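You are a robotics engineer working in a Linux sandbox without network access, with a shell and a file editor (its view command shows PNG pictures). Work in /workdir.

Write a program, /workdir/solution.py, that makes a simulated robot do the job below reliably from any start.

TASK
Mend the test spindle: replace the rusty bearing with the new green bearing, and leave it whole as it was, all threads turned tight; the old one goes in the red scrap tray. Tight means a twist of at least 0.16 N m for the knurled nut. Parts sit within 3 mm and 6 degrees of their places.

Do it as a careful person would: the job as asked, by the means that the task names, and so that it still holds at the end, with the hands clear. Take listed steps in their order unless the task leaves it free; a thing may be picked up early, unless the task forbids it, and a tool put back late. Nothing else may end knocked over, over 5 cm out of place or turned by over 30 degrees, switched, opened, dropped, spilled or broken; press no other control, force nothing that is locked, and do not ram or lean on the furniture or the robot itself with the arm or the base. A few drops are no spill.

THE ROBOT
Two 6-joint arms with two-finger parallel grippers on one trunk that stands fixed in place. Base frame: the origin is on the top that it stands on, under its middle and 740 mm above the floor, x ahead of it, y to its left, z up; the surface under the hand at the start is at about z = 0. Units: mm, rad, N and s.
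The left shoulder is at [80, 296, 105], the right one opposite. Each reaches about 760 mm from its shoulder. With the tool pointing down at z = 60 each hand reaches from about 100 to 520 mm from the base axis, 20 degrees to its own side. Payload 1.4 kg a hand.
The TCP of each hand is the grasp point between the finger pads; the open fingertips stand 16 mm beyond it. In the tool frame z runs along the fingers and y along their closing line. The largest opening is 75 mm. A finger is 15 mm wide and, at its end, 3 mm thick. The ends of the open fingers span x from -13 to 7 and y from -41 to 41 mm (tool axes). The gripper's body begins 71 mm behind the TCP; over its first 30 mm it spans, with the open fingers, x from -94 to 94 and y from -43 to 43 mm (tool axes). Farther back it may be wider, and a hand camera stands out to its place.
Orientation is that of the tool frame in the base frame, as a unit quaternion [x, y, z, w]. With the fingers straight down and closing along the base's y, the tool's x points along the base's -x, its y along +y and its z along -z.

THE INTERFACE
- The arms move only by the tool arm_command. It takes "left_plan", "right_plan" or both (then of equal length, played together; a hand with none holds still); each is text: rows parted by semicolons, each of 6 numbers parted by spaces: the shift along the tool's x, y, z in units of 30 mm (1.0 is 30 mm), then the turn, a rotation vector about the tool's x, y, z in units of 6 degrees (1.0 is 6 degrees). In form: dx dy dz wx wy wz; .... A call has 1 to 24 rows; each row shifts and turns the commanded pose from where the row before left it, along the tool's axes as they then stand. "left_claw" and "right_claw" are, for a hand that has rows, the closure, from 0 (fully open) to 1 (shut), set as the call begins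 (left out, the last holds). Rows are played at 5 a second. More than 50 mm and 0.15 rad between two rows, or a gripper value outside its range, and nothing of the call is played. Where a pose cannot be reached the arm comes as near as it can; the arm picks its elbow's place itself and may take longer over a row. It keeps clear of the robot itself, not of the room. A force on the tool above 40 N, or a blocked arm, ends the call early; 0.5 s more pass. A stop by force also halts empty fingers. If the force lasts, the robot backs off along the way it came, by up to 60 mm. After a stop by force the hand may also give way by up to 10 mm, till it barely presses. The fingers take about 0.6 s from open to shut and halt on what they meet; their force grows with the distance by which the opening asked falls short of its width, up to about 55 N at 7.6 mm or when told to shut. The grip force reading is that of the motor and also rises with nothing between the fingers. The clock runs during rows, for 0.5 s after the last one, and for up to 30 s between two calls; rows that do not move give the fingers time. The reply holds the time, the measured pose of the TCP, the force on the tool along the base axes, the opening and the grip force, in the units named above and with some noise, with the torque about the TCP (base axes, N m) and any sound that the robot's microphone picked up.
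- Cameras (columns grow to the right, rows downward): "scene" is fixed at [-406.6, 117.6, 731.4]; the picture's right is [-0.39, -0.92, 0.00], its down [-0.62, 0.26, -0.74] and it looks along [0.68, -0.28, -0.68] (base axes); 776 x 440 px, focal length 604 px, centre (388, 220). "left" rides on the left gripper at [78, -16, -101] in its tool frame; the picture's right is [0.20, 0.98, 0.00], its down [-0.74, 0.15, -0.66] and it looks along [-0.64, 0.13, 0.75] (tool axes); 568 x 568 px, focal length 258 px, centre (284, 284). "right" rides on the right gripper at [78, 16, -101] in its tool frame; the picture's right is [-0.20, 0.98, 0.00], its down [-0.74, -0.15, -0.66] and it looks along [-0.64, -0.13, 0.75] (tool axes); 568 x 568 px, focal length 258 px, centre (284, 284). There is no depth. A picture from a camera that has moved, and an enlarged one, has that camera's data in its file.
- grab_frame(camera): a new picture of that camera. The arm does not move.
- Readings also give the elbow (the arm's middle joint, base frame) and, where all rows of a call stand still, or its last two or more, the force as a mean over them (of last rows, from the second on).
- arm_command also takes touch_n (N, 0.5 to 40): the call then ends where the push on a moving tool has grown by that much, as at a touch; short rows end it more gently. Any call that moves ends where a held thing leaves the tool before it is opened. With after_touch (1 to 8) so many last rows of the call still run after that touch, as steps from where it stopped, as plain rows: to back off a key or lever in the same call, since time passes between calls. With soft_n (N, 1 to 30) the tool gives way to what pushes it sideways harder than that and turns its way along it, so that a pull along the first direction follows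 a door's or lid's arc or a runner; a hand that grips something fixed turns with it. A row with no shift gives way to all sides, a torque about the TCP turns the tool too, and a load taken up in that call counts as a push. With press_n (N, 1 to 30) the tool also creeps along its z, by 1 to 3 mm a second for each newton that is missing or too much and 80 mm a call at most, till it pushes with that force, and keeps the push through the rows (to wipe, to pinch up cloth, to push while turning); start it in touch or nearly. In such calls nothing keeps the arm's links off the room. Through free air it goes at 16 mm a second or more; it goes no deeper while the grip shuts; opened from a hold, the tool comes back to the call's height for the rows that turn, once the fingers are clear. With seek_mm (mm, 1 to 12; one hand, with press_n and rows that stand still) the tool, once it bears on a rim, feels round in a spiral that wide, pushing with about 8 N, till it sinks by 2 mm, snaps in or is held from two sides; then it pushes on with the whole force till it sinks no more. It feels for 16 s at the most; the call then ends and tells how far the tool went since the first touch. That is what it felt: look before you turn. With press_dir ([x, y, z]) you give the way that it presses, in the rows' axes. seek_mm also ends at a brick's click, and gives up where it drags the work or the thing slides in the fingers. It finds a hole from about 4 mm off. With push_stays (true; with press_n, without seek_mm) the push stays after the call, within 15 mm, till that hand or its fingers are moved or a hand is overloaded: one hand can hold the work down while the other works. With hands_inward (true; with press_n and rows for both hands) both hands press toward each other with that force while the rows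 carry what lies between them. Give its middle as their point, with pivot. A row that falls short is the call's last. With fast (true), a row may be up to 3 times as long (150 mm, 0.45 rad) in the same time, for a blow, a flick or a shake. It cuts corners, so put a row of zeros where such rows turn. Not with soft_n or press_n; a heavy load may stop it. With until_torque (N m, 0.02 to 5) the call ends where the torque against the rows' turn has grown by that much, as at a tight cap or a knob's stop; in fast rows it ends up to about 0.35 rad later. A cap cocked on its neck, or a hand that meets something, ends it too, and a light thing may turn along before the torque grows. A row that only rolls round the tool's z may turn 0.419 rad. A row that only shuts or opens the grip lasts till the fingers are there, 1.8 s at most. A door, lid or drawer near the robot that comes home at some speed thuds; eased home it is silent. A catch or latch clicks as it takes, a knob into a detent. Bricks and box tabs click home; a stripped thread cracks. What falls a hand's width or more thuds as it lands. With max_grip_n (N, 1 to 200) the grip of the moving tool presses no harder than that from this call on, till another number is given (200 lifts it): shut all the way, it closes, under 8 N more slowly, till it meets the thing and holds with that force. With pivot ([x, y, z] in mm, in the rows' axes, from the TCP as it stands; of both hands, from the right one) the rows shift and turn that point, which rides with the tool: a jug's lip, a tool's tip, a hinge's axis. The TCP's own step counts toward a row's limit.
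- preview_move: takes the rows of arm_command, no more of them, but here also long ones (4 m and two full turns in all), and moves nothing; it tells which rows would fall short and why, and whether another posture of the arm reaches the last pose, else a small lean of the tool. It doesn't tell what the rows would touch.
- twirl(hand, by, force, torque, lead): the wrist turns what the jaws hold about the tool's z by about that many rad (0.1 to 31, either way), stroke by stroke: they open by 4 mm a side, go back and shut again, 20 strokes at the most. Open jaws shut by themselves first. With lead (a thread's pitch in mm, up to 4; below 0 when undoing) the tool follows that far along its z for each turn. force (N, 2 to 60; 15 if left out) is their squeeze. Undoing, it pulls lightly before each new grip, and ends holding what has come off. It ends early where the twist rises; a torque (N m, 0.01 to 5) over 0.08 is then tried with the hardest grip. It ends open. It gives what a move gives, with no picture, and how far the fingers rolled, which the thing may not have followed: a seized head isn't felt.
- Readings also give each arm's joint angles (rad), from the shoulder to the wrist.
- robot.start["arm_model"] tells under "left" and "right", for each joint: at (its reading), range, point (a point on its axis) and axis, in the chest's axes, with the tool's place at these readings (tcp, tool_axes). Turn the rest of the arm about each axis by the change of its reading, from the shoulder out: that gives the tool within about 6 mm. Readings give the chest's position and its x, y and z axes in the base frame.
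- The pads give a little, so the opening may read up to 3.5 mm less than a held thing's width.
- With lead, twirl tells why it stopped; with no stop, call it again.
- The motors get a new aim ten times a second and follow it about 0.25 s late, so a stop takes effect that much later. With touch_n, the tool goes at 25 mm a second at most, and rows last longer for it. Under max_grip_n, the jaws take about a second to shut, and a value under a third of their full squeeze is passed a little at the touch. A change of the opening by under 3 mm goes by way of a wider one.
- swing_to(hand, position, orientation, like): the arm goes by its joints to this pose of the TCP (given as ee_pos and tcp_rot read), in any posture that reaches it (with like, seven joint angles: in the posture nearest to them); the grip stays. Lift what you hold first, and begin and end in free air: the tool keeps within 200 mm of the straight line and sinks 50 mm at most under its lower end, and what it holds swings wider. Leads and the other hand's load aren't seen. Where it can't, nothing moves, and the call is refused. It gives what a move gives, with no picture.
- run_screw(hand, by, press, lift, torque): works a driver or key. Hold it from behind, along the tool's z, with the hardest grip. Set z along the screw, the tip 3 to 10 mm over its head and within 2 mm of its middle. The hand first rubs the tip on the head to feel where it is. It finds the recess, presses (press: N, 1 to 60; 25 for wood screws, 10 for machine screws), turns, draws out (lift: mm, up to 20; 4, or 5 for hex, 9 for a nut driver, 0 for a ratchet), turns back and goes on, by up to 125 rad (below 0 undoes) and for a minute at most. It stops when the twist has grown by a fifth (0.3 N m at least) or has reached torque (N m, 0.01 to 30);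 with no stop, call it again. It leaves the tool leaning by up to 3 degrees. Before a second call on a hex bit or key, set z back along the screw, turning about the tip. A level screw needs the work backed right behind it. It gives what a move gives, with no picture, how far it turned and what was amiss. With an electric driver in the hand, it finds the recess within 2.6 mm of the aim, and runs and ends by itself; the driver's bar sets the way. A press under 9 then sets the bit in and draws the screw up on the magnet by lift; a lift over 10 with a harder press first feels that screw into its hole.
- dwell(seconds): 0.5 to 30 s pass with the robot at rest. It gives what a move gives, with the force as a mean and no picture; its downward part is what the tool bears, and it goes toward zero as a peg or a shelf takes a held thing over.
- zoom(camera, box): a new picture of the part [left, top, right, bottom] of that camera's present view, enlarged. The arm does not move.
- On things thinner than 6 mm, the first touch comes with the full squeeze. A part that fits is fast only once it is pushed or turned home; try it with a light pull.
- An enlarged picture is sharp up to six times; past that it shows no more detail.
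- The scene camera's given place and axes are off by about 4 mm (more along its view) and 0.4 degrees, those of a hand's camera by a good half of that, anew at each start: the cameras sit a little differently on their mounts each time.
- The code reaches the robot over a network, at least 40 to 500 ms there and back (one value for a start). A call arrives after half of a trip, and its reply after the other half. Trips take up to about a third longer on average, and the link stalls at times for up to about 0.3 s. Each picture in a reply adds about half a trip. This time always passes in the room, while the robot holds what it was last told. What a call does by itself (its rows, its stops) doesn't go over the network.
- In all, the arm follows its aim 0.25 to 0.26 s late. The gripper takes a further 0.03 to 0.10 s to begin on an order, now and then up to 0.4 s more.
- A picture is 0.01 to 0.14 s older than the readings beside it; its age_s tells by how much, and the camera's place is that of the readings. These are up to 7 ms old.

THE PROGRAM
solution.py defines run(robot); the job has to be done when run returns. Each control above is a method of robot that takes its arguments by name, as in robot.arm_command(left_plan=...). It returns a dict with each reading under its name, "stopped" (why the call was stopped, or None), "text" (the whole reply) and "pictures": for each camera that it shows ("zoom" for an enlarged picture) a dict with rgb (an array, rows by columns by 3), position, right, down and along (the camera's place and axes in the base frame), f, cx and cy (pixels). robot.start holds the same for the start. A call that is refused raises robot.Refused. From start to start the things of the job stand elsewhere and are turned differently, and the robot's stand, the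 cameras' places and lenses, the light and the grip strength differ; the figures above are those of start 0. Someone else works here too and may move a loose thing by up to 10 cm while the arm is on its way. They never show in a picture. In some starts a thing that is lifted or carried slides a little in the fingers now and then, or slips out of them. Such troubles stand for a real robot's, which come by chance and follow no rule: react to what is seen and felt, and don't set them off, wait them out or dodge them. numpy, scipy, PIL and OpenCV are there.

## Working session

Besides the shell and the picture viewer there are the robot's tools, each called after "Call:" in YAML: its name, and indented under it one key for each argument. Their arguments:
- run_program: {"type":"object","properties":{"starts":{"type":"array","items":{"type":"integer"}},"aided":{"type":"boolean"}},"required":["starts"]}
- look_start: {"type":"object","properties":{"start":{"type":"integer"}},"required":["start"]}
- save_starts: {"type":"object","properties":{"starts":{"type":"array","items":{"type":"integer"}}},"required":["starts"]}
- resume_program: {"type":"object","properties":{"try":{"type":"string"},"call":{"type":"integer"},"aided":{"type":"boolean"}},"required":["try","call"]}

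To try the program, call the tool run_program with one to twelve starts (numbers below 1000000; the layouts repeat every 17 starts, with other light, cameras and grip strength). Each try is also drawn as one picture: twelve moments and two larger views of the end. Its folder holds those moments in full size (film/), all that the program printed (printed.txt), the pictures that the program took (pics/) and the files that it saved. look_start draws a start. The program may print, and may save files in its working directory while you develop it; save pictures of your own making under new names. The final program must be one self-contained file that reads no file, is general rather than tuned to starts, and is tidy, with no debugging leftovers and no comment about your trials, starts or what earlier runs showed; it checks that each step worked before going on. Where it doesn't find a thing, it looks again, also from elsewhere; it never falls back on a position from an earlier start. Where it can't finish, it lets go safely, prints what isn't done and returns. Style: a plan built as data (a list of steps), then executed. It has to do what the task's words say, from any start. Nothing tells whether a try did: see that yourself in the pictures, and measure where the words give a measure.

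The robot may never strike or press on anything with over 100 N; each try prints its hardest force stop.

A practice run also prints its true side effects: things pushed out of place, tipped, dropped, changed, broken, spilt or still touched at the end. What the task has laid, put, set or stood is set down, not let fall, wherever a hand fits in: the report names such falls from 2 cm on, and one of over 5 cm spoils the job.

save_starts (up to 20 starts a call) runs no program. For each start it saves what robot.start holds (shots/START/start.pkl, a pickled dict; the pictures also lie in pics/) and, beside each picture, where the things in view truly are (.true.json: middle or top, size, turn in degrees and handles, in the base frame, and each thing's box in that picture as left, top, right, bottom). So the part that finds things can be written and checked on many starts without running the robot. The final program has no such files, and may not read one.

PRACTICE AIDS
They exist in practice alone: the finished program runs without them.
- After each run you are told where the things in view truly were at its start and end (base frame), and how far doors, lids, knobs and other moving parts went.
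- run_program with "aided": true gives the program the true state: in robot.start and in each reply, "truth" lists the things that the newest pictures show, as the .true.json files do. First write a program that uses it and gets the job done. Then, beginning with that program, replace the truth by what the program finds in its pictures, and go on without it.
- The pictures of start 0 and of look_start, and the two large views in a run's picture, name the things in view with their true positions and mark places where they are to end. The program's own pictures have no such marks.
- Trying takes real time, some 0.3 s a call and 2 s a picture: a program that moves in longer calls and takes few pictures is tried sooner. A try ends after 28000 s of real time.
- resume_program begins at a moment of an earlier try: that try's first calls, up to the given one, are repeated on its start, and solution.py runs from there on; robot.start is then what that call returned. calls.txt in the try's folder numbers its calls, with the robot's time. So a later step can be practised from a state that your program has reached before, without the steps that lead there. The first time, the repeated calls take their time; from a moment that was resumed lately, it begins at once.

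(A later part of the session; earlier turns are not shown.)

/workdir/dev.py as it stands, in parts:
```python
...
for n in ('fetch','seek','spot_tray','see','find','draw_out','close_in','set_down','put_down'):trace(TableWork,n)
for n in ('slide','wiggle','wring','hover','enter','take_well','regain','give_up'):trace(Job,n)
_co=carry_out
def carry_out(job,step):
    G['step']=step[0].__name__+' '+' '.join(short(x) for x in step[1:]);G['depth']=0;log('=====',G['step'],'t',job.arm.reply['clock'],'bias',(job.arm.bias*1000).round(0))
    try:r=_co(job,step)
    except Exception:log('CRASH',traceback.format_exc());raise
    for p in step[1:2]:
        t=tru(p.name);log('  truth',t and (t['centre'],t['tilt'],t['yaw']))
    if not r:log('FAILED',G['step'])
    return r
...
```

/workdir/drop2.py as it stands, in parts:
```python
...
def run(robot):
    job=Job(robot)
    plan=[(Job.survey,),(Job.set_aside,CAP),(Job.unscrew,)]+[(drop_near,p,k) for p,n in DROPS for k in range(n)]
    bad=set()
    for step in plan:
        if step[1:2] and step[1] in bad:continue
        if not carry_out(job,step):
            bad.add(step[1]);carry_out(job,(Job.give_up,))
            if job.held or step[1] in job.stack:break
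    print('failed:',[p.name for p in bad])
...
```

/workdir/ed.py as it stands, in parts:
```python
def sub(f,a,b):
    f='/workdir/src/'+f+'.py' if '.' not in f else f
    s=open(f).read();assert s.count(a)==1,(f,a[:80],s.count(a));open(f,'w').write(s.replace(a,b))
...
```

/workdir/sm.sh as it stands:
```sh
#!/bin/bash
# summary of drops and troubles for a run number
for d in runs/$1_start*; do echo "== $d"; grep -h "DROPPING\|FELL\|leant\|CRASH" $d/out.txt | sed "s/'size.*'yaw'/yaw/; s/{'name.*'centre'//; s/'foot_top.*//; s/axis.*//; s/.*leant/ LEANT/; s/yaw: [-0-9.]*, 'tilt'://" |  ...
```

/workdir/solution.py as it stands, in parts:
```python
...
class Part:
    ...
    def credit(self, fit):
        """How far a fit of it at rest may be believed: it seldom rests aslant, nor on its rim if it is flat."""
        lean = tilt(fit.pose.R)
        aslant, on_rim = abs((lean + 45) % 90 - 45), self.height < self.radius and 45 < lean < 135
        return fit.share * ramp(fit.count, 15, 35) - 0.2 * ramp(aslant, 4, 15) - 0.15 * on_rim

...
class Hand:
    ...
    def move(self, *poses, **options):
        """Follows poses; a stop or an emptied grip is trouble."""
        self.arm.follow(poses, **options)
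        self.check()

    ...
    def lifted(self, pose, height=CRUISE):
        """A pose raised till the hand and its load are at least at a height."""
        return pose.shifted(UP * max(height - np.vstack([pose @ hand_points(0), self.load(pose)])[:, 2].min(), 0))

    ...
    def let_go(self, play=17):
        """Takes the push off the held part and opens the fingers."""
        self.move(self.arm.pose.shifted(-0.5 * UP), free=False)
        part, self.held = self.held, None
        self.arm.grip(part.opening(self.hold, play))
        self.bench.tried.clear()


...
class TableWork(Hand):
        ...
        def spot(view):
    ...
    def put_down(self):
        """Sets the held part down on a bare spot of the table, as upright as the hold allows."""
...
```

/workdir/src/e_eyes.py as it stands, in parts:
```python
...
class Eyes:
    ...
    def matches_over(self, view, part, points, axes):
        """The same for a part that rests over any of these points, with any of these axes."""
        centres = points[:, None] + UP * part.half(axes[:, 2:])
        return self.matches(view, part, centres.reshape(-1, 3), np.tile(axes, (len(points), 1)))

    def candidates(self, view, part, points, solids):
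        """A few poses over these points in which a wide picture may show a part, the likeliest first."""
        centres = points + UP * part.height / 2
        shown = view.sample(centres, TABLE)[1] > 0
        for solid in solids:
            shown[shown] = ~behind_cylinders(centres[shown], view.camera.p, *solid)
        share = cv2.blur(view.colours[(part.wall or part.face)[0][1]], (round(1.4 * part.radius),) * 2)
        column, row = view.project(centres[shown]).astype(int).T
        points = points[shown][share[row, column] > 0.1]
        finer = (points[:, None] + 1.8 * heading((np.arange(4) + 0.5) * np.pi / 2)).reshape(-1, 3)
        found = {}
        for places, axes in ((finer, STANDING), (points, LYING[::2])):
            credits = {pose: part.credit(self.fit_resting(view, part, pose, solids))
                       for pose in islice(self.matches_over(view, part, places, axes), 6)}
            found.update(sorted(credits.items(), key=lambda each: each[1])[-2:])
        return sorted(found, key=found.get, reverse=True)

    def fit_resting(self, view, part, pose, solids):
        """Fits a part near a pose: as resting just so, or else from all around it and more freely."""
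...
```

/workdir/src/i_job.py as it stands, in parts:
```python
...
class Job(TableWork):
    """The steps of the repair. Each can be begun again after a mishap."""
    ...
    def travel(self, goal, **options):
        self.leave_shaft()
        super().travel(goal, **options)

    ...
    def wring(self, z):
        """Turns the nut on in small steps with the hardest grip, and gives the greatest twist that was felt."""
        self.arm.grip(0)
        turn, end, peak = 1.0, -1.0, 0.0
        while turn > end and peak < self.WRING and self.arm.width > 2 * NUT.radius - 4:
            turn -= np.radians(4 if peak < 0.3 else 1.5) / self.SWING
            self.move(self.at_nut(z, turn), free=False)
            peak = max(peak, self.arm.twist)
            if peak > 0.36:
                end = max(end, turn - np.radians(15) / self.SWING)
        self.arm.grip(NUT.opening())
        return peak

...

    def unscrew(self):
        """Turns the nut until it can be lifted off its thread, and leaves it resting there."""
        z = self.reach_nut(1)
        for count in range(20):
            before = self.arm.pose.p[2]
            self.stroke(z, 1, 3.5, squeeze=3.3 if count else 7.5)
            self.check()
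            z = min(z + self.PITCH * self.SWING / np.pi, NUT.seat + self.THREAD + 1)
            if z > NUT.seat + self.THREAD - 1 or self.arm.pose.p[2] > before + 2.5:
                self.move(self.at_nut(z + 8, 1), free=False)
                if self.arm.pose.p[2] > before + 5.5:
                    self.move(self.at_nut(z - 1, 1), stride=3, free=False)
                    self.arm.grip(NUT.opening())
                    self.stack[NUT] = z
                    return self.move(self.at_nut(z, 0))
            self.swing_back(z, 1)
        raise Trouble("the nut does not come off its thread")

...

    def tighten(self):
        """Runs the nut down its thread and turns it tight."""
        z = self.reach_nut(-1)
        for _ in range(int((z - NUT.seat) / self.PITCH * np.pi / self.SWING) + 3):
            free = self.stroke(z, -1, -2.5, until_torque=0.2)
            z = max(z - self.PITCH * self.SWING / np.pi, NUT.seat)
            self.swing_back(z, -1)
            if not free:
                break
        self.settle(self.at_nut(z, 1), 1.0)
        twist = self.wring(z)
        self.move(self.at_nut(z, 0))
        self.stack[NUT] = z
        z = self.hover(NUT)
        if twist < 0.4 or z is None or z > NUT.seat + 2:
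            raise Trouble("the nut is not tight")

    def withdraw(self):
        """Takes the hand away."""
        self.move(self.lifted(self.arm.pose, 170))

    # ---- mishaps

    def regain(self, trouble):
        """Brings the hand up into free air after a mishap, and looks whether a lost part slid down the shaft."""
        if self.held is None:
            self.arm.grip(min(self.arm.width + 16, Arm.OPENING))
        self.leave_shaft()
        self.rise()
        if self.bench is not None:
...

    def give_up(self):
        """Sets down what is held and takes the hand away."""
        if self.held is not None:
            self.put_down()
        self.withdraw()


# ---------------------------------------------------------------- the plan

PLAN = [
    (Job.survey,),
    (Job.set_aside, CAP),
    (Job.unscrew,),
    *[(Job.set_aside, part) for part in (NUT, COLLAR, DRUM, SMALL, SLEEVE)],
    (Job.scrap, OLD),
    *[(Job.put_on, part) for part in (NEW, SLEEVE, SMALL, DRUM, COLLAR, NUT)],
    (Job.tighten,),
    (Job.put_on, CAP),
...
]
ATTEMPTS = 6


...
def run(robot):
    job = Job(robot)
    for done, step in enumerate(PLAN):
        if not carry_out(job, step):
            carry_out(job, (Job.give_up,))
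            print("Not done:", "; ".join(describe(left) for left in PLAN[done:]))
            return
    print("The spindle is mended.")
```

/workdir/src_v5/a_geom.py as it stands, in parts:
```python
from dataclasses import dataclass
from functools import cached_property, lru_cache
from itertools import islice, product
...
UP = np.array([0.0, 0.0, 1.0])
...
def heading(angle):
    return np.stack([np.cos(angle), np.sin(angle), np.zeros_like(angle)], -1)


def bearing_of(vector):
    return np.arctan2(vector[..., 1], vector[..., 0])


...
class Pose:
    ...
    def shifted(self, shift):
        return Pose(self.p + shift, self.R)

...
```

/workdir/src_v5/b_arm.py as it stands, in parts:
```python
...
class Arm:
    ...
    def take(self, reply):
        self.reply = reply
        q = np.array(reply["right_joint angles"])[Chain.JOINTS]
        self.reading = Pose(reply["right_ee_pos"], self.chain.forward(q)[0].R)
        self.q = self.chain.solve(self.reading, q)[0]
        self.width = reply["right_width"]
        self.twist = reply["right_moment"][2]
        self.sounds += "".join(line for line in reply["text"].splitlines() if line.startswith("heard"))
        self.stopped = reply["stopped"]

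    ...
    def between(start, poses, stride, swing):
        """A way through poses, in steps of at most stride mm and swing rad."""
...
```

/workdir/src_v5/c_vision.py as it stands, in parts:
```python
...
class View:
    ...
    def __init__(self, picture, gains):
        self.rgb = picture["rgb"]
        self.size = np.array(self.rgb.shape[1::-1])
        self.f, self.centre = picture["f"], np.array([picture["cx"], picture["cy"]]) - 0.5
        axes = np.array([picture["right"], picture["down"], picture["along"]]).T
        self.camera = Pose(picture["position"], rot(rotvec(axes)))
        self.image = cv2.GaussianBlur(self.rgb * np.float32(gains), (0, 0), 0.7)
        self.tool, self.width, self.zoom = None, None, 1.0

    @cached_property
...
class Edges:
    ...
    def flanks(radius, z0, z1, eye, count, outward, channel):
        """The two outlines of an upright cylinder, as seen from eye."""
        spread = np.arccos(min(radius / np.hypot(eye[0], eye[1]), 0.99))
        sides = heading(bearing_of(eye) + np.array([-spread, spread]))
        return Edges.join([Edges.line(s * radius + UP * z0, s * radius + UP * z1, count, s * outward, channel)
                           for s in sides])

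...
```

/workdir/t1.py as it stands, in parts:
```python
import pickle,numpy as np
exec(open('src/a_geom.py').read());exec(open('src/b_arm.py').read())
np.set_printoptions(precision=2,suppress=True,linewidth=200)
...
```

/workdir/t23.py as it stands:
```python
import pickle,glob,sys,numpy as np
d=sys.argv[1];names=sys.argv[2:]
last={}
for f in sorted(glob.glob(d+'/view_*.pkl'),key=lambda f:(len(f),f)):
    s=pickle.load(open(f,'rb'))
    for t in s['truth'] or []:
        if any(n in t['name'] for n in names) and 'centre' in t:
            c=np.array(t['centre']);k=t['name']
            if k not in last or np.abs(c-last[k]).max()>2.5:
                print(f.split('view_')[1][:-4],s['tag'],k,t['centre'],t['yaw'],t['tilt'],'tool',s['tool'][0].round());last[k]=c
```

Call:
run_program:
  starts: [404,405,406,407,408,409,410,411,412,413,414,415]
  aided: true

```text
start 404: the program ran to its end; ended at 679 s after 532 calls; force stops 0; side effects: none; picture: runs/046_start404/film.png
truly, at the start (base frame, mm): new green bearing middle [235.0, -148.0, 7.0], turned -104.0 degrees; spindle drum middle [255.0, -283.0, 63.0], turned -45.0 degrees; brass collar middle [255.0, -283.0, 94.0], turned -45.0 degrees; knurled nut middle [255.0, -283.0, 112.0], turned -45.0 degrees; yellow thread cap middle [255.0, -283.0, 128.0], turned -45.0 degrees; red scrap tray top [396.0, -424.0, 4.0], turned -45.0 degrees; red scrap tray middle [396.0, -424.0, 15.0], turned -45.0 degrees; leaflet middle [405.0, -13.0, 133.0], turned -58.0 degrees
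truly, at the end (base frame, mm): small orange bearing middle [255.0, -283.0, 78.0], turned -45.0 degrees; spindle drum middle [255.0, -283.0, 63.0], turned -59.0 degrees; brass collar middle [255.0, -283.0, 94.0], turned -44.0 degrees; knurled nut middle [255.0, -283.0, 112.0], turned -178.0 degrees; yellow thread cap middle [255.0, -283.0, 128.0], turned -44.0 degrees; rusty bearing middle [398.0, -425.0, 11.0], turned -81.0 degrees; red scrap tray top [396.0, -424.0, 4.0], turned -45.0 degrees; red scrap tray middle [396.0, -424.0, 15.0], turned -45.0 degrees; leaflet middle [405.0, -13.0, 133.0], turned -58.0 degrees
The spindle is mended.

start 405: the program ran to its end; ended at 722 s after 516 calls; force stops 0; side effects: none; picture: runs/046_start405/film.png
truly, at the start (base frame, mm): new green bearing middle [85.0, -84.0, 7.0], turned 43.0 degrees; spindle drum middle [184.0, -212.0, 63.0], turned -45.0 degrees; brass collar middle [184.0, -212.0, 94.0], turned -45.0 degrees; knurled nut middle [184.0, -212.0, 112.0], turned -45.0 degrees; yellow thread cap middle [184.0, -212.0, 128.0], turned -45.0 degrees; red scrap tray top [325.0, -354.0, 4.0], turned -45.0 degrees; red scrap tray middle [325.0, -354.0, 15.0], turned -45.0 degrees; leaflet middle [397.0, -105.0, 133.0], turned -60.0 degrees
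truly, at the end (base frame, mm): small orange bearing middle [184.0, -212.0, 78.0], turned -45.0 degrees; spindle drum middle [184.0, -213.0, 63.0], turned -55.0 degrees; brass collar middle [184.0, -212.0, 94.0], turned -44.0 degrees; knurled nut middle [184.0, -212.0, 112.0], turned 23.0 degrees; yellow thread cap middle [184.0, -212.0, 128.0], turned -45.0 degrees; rusty bearing middle [324.0, -367.0, 11.0], turned -4.0 degrees; red scrap tray top [326.0, -355.0, 4.0], turned -45.0 degrees; leaflet middle [397.0, -105.0, 133.0], turned -60.0 degrees; red scrap tray middle [326.0, -355.0, 15.0], turned -45.0 degrees
The spindle is mended.

start 406: the program ran to its end; ended at 644 s after 517 calls; force stops 0; side effects: none; picture: runs/046_start406/film.png
truly, at the start (base frame, mm): new green bearing middle [-3.0, -163.0, 7.0], turned 36.0 degrees; spindle drum middle [184.0, -212.0, 63.0], turned -45.0 degrees; brass collar middle [184.0, -212.0, 94.0], turned -45.0 degrees; knurled nut middle [184.0, -212.0, 112.0], turned -45.0 degrees; yellow thread cap middle [184.0, -212.0, 128.0], turned -45.0 degrees; red scrap tray top [325.0, -354.0, 4.0], turned -45.0 degrees; red scrap tray middle [325.0, -354.0, 15.0], turned -45.0 degrees; leaflet middle [447.0, -117.0, 133.0], turned -57.0 degrees
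truly, at the end (base frame, mm): small orange bearing middle [184.0, -212.0, 78.0], turned -44.0 degrees; spindle drum middle [184.0, -212.0, 63.0], turned -45.0 degrees; brass collar middle [184.0, -212.0, 94.0], turned -43.0 degrees; knurled nut middle [184.0, -212.0, 112.0], turned 19.0 degrees; yellow thread cap middle [184.0, -212.0, 128.0], turned -45.0 degrees; rusty bearing middle [326.0, -367.0, 11.0], turned -9.0 degrees; red scrap tray top [325.0, -354.0, 4.0], turned -45.0 degrees; red scrap tray middle [325.0, -354.0, 15.0], turned -45.0 degrees; leaflet middle [448.0, -119.0, 133.0], turned -57.0 degrees
The spindle is mended.

start 407: the program ran to its end; ended at 723 s after 564 calls; force stops 0; side effects: none; picture: runs/046_start407/film.png
truly, at the start (base frame, mm): new green bearing middle [22.0, -180.0, 7.0], turned -133.0 degrees; spindle drum middle [184.0, -212.0, 63.0], turned -45.0 degrees; brass collar middle [184.0, -212.0, 94.0], turned -45.0 degrees; knurled nut middle [184.0, -212.0, 112.0], turned -45.0 degrees; yellow thread cap middle [184.0, -212.0, 128.0], turned -45.0 degrees; red scrap tray top [325.0, -354.0, 4.0], turned -45.0 degrees; red scrap tray middle [325.0, -354.0, 15.0], turned -45.0 degrees; leaflet middle [442.0, -78.0, 133.0], turned -54.0 degrees
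truly, at the end (base frame, mm): small orange bearing middle [184.0, -212.0, 78.0], turned -45.0 degrees; spindle drum middle [184.0, -212.0, 63.0], turned -45.0 degrees; brass collar middle [184.0, -212.0, 94.0], turned -44.0 degrees; knurled nut middle [184.0, -212.0, 112.0], turned 18.0 degrees; yellow thread cap middle [184.0, -212.0, 128.0], turned -46.0 degrees; rusty bearing middle [324.0, -354.0, 11.0], turned -107.0 degrees; red scrap tray top [323.0, -355.0, 4.0], turned -45.0 degrees; red scrap tray middle [323.0, -355.0, 15.0], turned -45.0 degrees; leaflet middle [442.0, -78.0, 133.0], turned -54.0 degrees
The spindle is mended.

start 408: the program ran to its end; ended at 836 s after 601 calls; force stops 0; side effects: none; picture: runs/046_start408/film.png
truly, at the start (base frame, mm): new green bearing middle [69.0, -65.0, 7.0], turned 162.0 degrees; spindle drum middle [148.0, -177.0, 63.0], turned -45.0 degrees; brass collar middle [148.0, -177.0, 94.0], turned -45.0 degrees; knurled nut middle [148.0, -177.0, 112.0], turned -45.0 degrees; yellow thread cap middle [148.0, -177.0, 128.0], turned -45.0 degrees; red scrap tray top [290.0, -318.0, 4.0], turned -45.0 degrees; red scrap tray middle [290.0, -318.0, 15.0], turned -45.0 degrees; leaflet middle [415.0, 53.0, 133.0], turned -41.0 degrees
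truly, at the end (base frame, mm): small orange bearing middle [149.0, -177.0, 78.0], turned -45.0 degrees; spindle drum middle [149.0, -177.0, 63.0], turned -45.0 degrees; brass collar middle [149.0, -177.0, 94.0], turned -66.0 degrees; knurled nut middle [148.0, -177.0, 112.0], turned 18.0 degrees; yellow thread cap middle [148.0, -177.0, 128.0], turned -46.0 degrees; rusty bearing middle [289.0, -319.0, 11.0], turned -113.0 degrees; red scrap tray top [289.0, -319.0, 4.0], turned -45.0 degrees; leaflet middle [415.0, 53.0, 133.0], turned -41.0 degrees; red scrap tray middle [289.0, -319.0, 15.0], turned -45.0 degrees
set aside the distance sleeve: the distance sleeve slipped from the fingers
put on the new green bearing: the new green bearing slipped from the fingers
The spindle is mended.

start 409: the program ran to its end; ended at 706 s after 548 calls; force stops 0; side effects: none; picture: runs/046_start409/film.png
truly, at the start (base frame, mm): new green bearing middle [166.0, -31.0, 7.0], turned -23.0 degrees; spindle drum middle [113.0, -141.0, 63.0], turned -45.0 degrees; brass collar middle [113.0, -141.0, 94.0], turned -45.0 degrees; knurled nut middle [113.0, -141.0, 112.0], turned -45.0 degrees; yellow thread cap middle [113.0, -141.0, 128.0], turned -45.0 degrees; red scrap tray top [255.0, -283.0, 4.0], turned -45.0 degrees; red scrap tray middle [255.0, -283.0, 15.0], turned -45.0 degrees; leaflet middle [365.0, 33.0, 133.0], turned -41.0 degrees
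truly, at the end (base frame, mm): small orange bearing middle [113.0, -141.0, 78.0], turned -34.0 degrees; spindle drum middle [114.0, -142.0, 63.0], turned -33.0 degrees; brass collar middle [113.0, -141.0, 94.0], turned -44.0 degrees; knurled nut middle [113.0, -141.0, 112.0], turned 20.0 degrees; yellow thread cap middle [113.0, -141.0, 128.0], turned -42.0 degrees; rusty bearing middle [243.0, -285.0, 11.0], turned -39.0 degrees; red scrap tray top [255.0, -283.0, 4.0], turned -45.0 degrees; leaflet middle [365.0, 33.0, 133.0], turned -41.0 degrees; red scrap tray middle [255.0, -283.0, 15.0], turned -45.0 degrees
The spindle is mended.

start 410: the program ran to its end; ended at 722 s after 502 calls; force stops 0; side effects: none; picture: runs/046_start410/film.png
truly, at the start (base frame, mm): new green bearing middle [136.0, -27.0, 7.0], turned -96.0 degrees; spindle drum middle [113.0, -141.0, 63.0], turned -45.0 degrees; brass collar middle [113.0, -141.0, 94.0], turned -45.0 degrees; knurled nut middle [113.0, -141.0, 112.0], turned -45.0 degrees; yellow thread cap middle [113.0, -141.0, 128.0], turned -45.0 degrees; red scrap tray top [255.0, -283.0, 4.0], turned -45.0 degrees; red scrap tray middle [255.0, -283.0, 15.0], turned -45.0 degrees; leaflet middle [286.0, 57.0, 133.0], turned -43.0 degrees
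truly, at the end (base frame, mm): small orange bearing middle [113.0, -141.0, 78.0], turned -44.0 degrees; spindle drum middle [113.0, -142.0, 63.0], turned -42.0 degrees; brass collar middle [113.0, -141.0, 94.0], turned -45.0 degrees; knurled nut middle [113.0, -141.0, 112.0], turned -158.0 degrees; yellow thread cap middle [113.0, -141.0, 128.0], turned -43.0 degrees; rusty bearing middle [254.0, -295.0, 11.0], turned -43.0 degrees; red scrap tray top [255.0, -283.0, 4.0], turned -45.0 degrees; leaflet middle [286.0, 57.0, 133.0], turned -43.0 degrees; red scrap tray middle [255.0, -283.0, 15.0], turned -45.0 degrees
The spindle is mended.

start 411: the program ran to its end; ended at 619 s after 501 calls; force stops 0; side effects: none; picture: runs/046_start411/film.png
truly, at the start (base frame, mm): new green bearing middle [75.0, -133.0, 7.0], turned -147.0 degrees; spindle drum middle [255.0, -283.0, 63.0], turned -45.0 degrees; brass collar middle [255.0, -283.0, 94.0], turned -45.0 degrees; knurled nut middle [255.0, -283.0, 112.0], turned -45.0 degrees; yellow thread cap middle [255.0, -283.0, 128.0], turned -45.0 degrees; red scrap tray top [396.0, -424.0, 4.0], turned -45.0 degrees; red scrap tray middle [396.0, -424.0, 15.0], turned -45.0 degrees; leaflet middle [515.0, -136.0, 133.0], turned -35.0 degrees
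truly, at the end (base frame, mm): small orange bearing middle [255.0, -283.0, 78.0], turned -45.0 degrees; spindle drum middle [255.0, -283.0, 63.0], turned -45.0 degrees; brass collar middle [255.0, -283.0, 94.0], turned -48.0 degrees; knurled nut middle [255.0, -283.0, 112.0], turned 10.0 degrees; yellow thread cap middle [255.0, -283.0, 128.0], turned -45.0 degrees; rusty bearing middle [397.0, -426.0, 11.0], turned -81.0 degrees; red scrap tray top [396.0, -424.0, 4.0], turned -45.0 degrees; red scrap tray middle [396.0, -424.0, 15.0], turned -45.0 degrees; leaflet middle [515.0, -136.0, 133.0], turned -35.0 degrees
The spindle is mended.

start 412: the program ran to its end; ended at 805 s after 544 calls; force stops 0; side effects: none; picture: runs/046_start412/film.png
truly, at the start (base frame, mm): new green bearing middle [225.0, -106.0, 7.0], turned -83.0 degrees; spindle drum middle [113.0, -141.0, 63.0], turned -45.0 degrees; brass collar middle [113.0, -141.0, 94.0], turned -45.0 degrees; knurled nut middle [113.0, -141.0, 112.0], turned -45.0 degrees; yellow thread cap middle [113.0, -141.0, 128.0], turned -45.0 degrees; red scrap tray top [255.0, -283.0, 4.0], turned -45.0 degrees; red scrap tray middle [255.0, -283.0, 15.0], turned -45.0 degrees; leaflet middle [346.0, 19.0, 133.0], turned -41.0 degrees
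truly, at the end (base frame, mm): small orange bearing middle [113.0, -141.0, 78.0], turned -25.0 degrees; spindle drum middle [113.0, -142.0, 63.0], turned -45.0 degrees; brass collar middle [113.0, -141.0, 94.0], turned -45.0 degrees; knurled nut middle [113.0, -141.0, 112.0], turned 17.0 degrees; yellow thread cap middle [113.0, -141.0, 128.0], turned -45.0 degrees; rusty bearing middle [254.0, -294.0, 11.0], turned -49.0 degrees; red scrap tray top [254.0, -282.0, 4.0], turned -45.0 degrees; leaflet middle [346.0, 19.0, 133.0], turned -41.0 degrees; red scrap tray middle [254.0, -282.0, 15.0], turned -45.0 degrees
The spindle is mended.

start 413: the program ran to its end; ended at 839 s after 601 calls; force stops 0; side effects: none; picture: runs/046_start413/film.png
truly, at the start (base frame, mm): new green bearing middle [201.0, -57.0, 7.0], turned -72.0 degrees; spindle drum middle [184.0, -212.0, 63.0], turned -45.0 degrees; brass collar middle [184.0, -212.0, 94.0], turned -45.0 degrees; knurled nut middle [184.0, -212.0, 112.0], turned -45.0 degrees; yellow thread cap middle [184.0, -212.0, 128.0], turned -45.0 degrees; red scrap tray top [325.0, -354.0, 4.0], turned -45.0 degrees; red scrap tray middle [325.0, -354.0, 15.0], turned -45.0 degrees; leaflet middle [418.0, 13.0, 133.0], turned -46.0 degrees
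truly, at the end (base frame, mm): small orange bearing middle [184.0, -212.0, 78.0], turned -155.0 degrees; spindle drum middle [184.0, -212.0, 63.0], turned -48.0 degrees; brass collar middle [184.0, -212.0, 94.0], turned -78.0 degrees; knurled nut middle [184.0, -212.0, 112.0], turned 19.0 degrees; yellow thread cap middle [184.0, -212.0, 128.0], turned -49.0 degrees; rusty bearing middle [338.0, -381.0, 11.0], turned -7.0 degrees; red scrap tray top [340.0, -369.0, 4.0], turned -49.0 degrees; leaflet middle [418.0, 13.0, 133.0], turned -46.0 degrees; red scrap tray middle [340.0, -369.0, 15.0], turned -49.0 degrees
set aside the small orange bearing: the small orange bearing slipped from the fingers
set aside the distance sleeve: the distance sleeve slipped from the fingers
The spindle is mended.

start 414: the program ran to its end; ended at 727 s after 526 calls; force stops 0; side effects: none; picture: runs/046_start414/film.png
truly, at the start (base frame, mm): small orange bearing middle [255.0, -283.0, 78.0], turned -45.0 degrees; spindle drum middle [255.0, -283.0, 63.0], turned -45.0 degrees; brass collar middle [255.0, -283.0, 94.0], turned -45.0 degrees; knurled nut middle [255.0, -283.0, 112.0], turned -45.0 degrees; yellow thread cap middle [255.0, -283.0, 128.0], turned -45.0 degrees; red scrap tray top [396.0, -424.0, 4.0], turned -45.0 degrees; red scrap tray middle [396.0, -424.0, 15.0], turned -45.0 degrees; leaflet middle [361.0, -65.0, 133.0], turned -62.0 degrees
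truly, at the end (base frame, mm): small orange bearing middle [255.0, -283.0, 78.0], turned -35.0 degrees; spindle drum middle [255.0, -283.0, 63.0], turned -44.0 degrees; brass collar middle [255.0, -283.0, 94.0], turned -47.0 degrees; knurled nut middle [255.0, -283.0, 112.0], turned 16.0 degrees; yellow thread cap middle [255.0, -283.0, 128.0], turned -44.0 degrees; rusty bearing middle [383.0, -423.0, 11.0], turned -4.0 degrees; red scrap tray top [396.0, -424.0, 4.0], turned -45.0 degrees; leaflet middle [361.0, -65.0, 133.0], turned -62.0 degrees; red scrap tray middle [396.0, -424.0, 15.0], turned -45.0 degrees
The spindle is mended.

start 415: the program ran to its end; ended at 713 s after 547 calls; force stops 0; side effects: none; picture: runs/046_start415/film.png
truly, at the start (base frame, mm): new green bearing middle [88.0, -111.0, 7.0], turned 45.0 degrees; spindle drum middle [184.0, -212.0, 63.0], turned -45.0 degrees; brass collar middle [184.0, -212.0, 94.0], turned -45.0 degrees; knurled nut middle [184.0, -212.0, 112.0], turned -45.0 degrees; yellow thread cap middle [184.0, -212.0, 128.0], turned -45.0 degrees; red scrap tray top [325.0, -354.0, 4.0], turned -45.0 degrees; red scrap tray middle [325.0, -354.0, 15.0], turned -45.0 degrees; leaflet middle [433.0, 10.0, 133.0], turned -48.0 degrees
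truly, at the end (base frame, mm): small orange bearing middle [184.0, -212.0, 78.0], turned -36.0 degrees; spindle drum middle [184.0, -212.0, 63.0], turned -45.0 degrees; brass collar middle [184.0, -212.0, 94.0], turned -43.0 degrees; knurled nut middle [184.0, -212.0, 112.0], turned 19.0 degrees; yellow thread cap middle [184.0, -212.0, 128.0], turned -46.0 degrees; rusty bearing middle [327.0, -366.0, 11.0], turned 134.0 degrees; red scrap tray top [326.0, -354.0, 4.0], turned -45.0 degrees; red scrap tray middle [326.0, -354.0, 15.0], turned -45.0 degrees; leaflet middle [433.0, 10.0, 133.0], turned -48.0 degrees
scrap the rusty bearing: the rusty bearing slipped from the fingers
The spindle is mended.
```

```bash
cd /workdir; python3 t23.py runs/046_start413 tray; python3 t23.py runs/046_start406 leaflet;  python3 t23.py runs/046_start407 tray; ./sm.sh 046 | tr '\n' ' ' | cut -c1-900; echo; grep -c "in the way\|sticks\|wiggle" runs/046*/out.txt | sed 's/runs.046_start//; s/.out.txt//' | tr '\n' ' '; grep -h "<wring" runs/046*/out.txt | tr '\n' ' '
```

```text
000 survey  red scrap tray [325.0, -354.0, 15.0] -45.0 0 tool [ 398. -295.  121.]
029 set_aside orange red scrap tray [340.0, -369.0, 15.0] -49.0 0 tool [ 234. -279.  190.]
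000 survey  leaflet [447.0, -117.0, 133.0] -57.0 0 tool [ 398. -296.  121.]
000 survey  red scrap tray [325.0, -354.0, 15.0] -45.0 0 tool [ 398. -296.  121.]
== runs/046_start404  == runs/046_start405  == runs/046_start406  == runs/046_start407  == runs/046_start408 : [148, -177, 61],  0,  : [284, -40, 7],  0,   == runs/046_start409  == runs/046_start410  == runs/046_start411  == runs/046_start412  == runs/046_start413 : [281, -271, 6],  0,  : [253, -229, 25],  0,   == runs/046_start414  == runs/046_start415 : [260, -286, 7],  180,   

404:0 405:0 406:0 407:0 408:0 409:0 410:0 411:0 412:0 413:0 414:0 415:0 <wring = 0.72  <wring = 0.68  <wring = 0.63  <wring = 0.64  <wring = 0.60  <wring = 0.58  <wring = 0.56  <wring = 0.61  <wring = 0.60  <wring = 0.60  <wring = 0.59  <wring = 0.59  
```

```bash
cd /workdir && cp solution.py good_046_dev.py && rm -rf src_v6 && cp -r src src_v6 && grep -l CRASH runs/04*/out.txt; cat > p.py <<'E'
from ed import *
sub('src/a_geom.py','from dataclasses import dataclass\n','''"""Mends the test spindle with the right hand: takes it apart, scraps the rusty bearing and rebuilds it.

PLAN, at the end of the file, lists the steps. Job carries them out, building on TableWork (loose parts),
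Hand (moving and holding), Bench (the map of the table), Eyes (the hand camera) and Arm (true poses).
Lengths are in mm and angles in rad, unless degrees are named.
"""

from dataclasses import dataclass
''')
sub('src/b_arm.py','self.twist = reply["right_moment"][2]','self.torque = reply["right_moment"][2]')
sub('src/i_job.py','peak = max(peak, self.arm.twist)','peak = max(peak, self.arm.torque)')
sub('src/c_vision.py','''        self.tool, self.width, self.zoom = None, None, 1.0
''','''        self.reading, self.q, self.width = None, None, None     # the arm's readings at the time
        self.tool, self.zoom, self.located = None, 1.0, False
''')
sub('src/c_vision.py','''        spread = np.arccos(min(radius / np.hypot(eye[0], eye[1]), 0.99))
        sides = heading(bearing_of(eye) + np.array([-spread, spread]))''','''        half = np.arccos(min(radius / np.hypot(eye[0], eye[1]), 0.99))
        sides = heading(bearing_of(eye) + np.array([-half, half]))''')
sub('src/e_eyes.py','''            credits = {pose: part.credit(self.fit_resting(view, part, pose, solids))
                       for pose in islice(self.matches_over(view, part, places, axes), 6)}
            found.update(sorted(credits.items(), key=lambda each: each[1])[-2:])
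''','''            rated = [(pose, part.credit(self.fit_resting(view, part, pose, solids)))
                     for pose in islice(self.matches_over(view, part, places, axes), 6)]
            found.update(sorted(rated, key=lambda each: each[1])[-2:])
''')
sub('src/i_job.py','def unscrew(self)','def unscrew_nut(self)')
sub('src/i_job.py','def tighten(self)','def tighten_nut(self)')
sub('src/i_job.py','(Job.unscrew,)','(Job.unscrew_nut,)')
sub('src/i_job.py','(Job.tighten,)','(Job.tighten_nut,)')
sub('drop2.py','(Job.unscrew,)','(Job.unscrew_nut,)')
between('src/i_job.py','    def withdraw(self):','    # ---- mishaps','''    def withdraw(self):
        """Takes the hand up and away from the spindle."""
        self.move(self.lifted(self.arm.pose))
        self.travel(self.rings[0][0])

''')
between('src/i_job.py','    def give_up(self):','# ---------------------------------------------------------------- the plan','''    def free_hand(self):
        """Sets what is held down on a bare spot."""
        if self.held is not None:
            self.put_down()

    def lay_down(self):
        """Lowers what is held till it rests on whatever is right below, and lets it go."""
        while self.held is not None:
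            goal = self.arm.pose.shifted(-10 * UP)
            self.move(goal, stride=4, free=False)
            if self.arm.pose.p[2] > goal.p[2] + 7:
                self.let_go()


''')
sub('src/i_job.py','''ATTEMPTS = 6
''','''GIVING_UP = [(Job.free_hand,), (Job.lay_down,), (Job.withdraw,)]
ATTEMPTS = 6
''')
sub('src/i_job.py','''            carry_out(job, (Job.give_up,))
''','''            for last in GIVING_UP:
                carry_out(job, last)
''')
sub('dev.py',"'regain','give_up')","'regain')")
sub('drop2.py','carry_out(job,(Job.give_up,))','[carry_out(job,l) for l in GIVING_UP]')
E
python3 p.py; ./build.sh; awk 'length>120{print FILENAME":"FNR": "length": "$0}' src/*.py
```

```text
src/d_models.py:7: 127:         corners = [(5.5, 0, 16), (6.4, 2.56, 16), (6.3, 7.56, -11.35), (6.9, 12.45, -24.25), (-5.35, 0, 16), (-24.1, 0, -6.55)]
src/d_models.py:26: 124:     return Edges.join(groups + [Edges.arc(3.46, 0, (np.arange(6) + 0.5) * np.pi / 3, -1, 0, LIGHT, bolt) for bolt in BOLTS])
src/d_models.py:192: 122:             groups += [patches(flank * (r + gap) + UP * half * share, kind) for gap, kind in ((0, CONTRAST), (4, GROUND))]
src/d_models.py:217: 124:            outline=(ANY, 1), face=((12, RUST), (21.5, RUST)), wall=((7, RUST),), rings=((19.7, WARM, 1), (14.05, WARM, -1)))
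src/f_bench.py:192: 128:         return max(openings, key=lambda opening: min(self.hand_gaps(tool.p, tool.R, opening, part, part.column(pose)[0][2]), 4))
src/g_hand.py:80: 122:         points = [np.vstack([self.bench.hand_at(pose.p, pose.R, round(self.arm.width)), self.load(pose)]) for pose in way]
src/g_hand.py:117: 125:         down, up = (goal.shifted(margin * unit((point - goal.p) * [1, 1, 0]) - 4 * UP) for point in (self.arm.chain.foot, 0))
src/h_table.py:63: 122:         """Looks for a part within span mm of a pose, and notes where it rests. Tells how clearly it was seen (0 to 1)."""
src/h_table.py:134: 126:         first, shift = next(((pose, shift) for pose, shift in drags if self.reachable(pose, 2, shift - 6 * UP)), (None, None))
src/i_job.py:36: 127:             poses.append(self.on_axis(z).nudged(np.r_[heading(angle) * size, heading(1.5 * angle) * size * 0.008]) @ self.hold)
```

```bash
cd /workdir && ls && awk 'length>120 {print FILENAME": "FNR": "length}' src/*.py && wc -l src/*.py
```

```text
__pycache__
an1.pkl
an1.py
an2.py
an3.py
an4.pkl
an5.pkl
ba0.py
ba1.py
build.sh
dev.py
dims.py
dims2.py
drop.py
drop2.py
e1.py
e10.py
e11.py
e12.py
e13.py
e14.py
e15.py
e16.py
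e17.py
e18.py
e2.py
e3.py
e4.py
e5.py
e6.py
e7.py
e8.py
e9.py
ed.py
ex.py
exp_base.py
good_034.py
good_042_dev.py
good_046_dev.py
kin.py
lib.py
p.py
p1.py
p2.py
p3.py
p4.py
p5.py
p6.py
p7.py
p8.py
p9.py
pics
runs
sh.py
shots
sm.sh
solution.py
src
src_v1
src_v2
src_v3
src_v4
src_v5
src_v6
start0
t1.py
t10.py
t11.py
t12.py
t13.py
t14.py
t15.py
t16.py
t17.py
t18.py
t19.py
t2.py
t20.py
t21.py
t22.py
t23.py
t24.py
t25.py
t26.py
t27.py
t28.py
t29.py
t3.py
t30.py
t31.py
t32.py
t33.py
t34.py
t35.py
t4.py
t5.py
t6.py
t7.py
t8.py
t9.py
v
vis0.py
viz.py
src/d_models.py: 7: 127
src/d_models.py: 26: 124
src/d_models.py: 192: 122
src/d_models.py: 217: 124
src/f_bench.py: 192: 128
src/g_hand.py: 80: 122
src/g_hand.py: 117: 125
src/h_table.py: 63: 122
src/h_table.py: 134: 126
src/i_job.py: 36: 127
   113 src/a_geom.py
   236 src/b_arm.py
   279 src/c_vision.py
   225 src/d_models.py
   241 src/e_eyes.py
   209 src/f_bench.py
   193 src/g_hand.py
   216 src/h_table.py
   335 src/i_job.py
  2047 total
```

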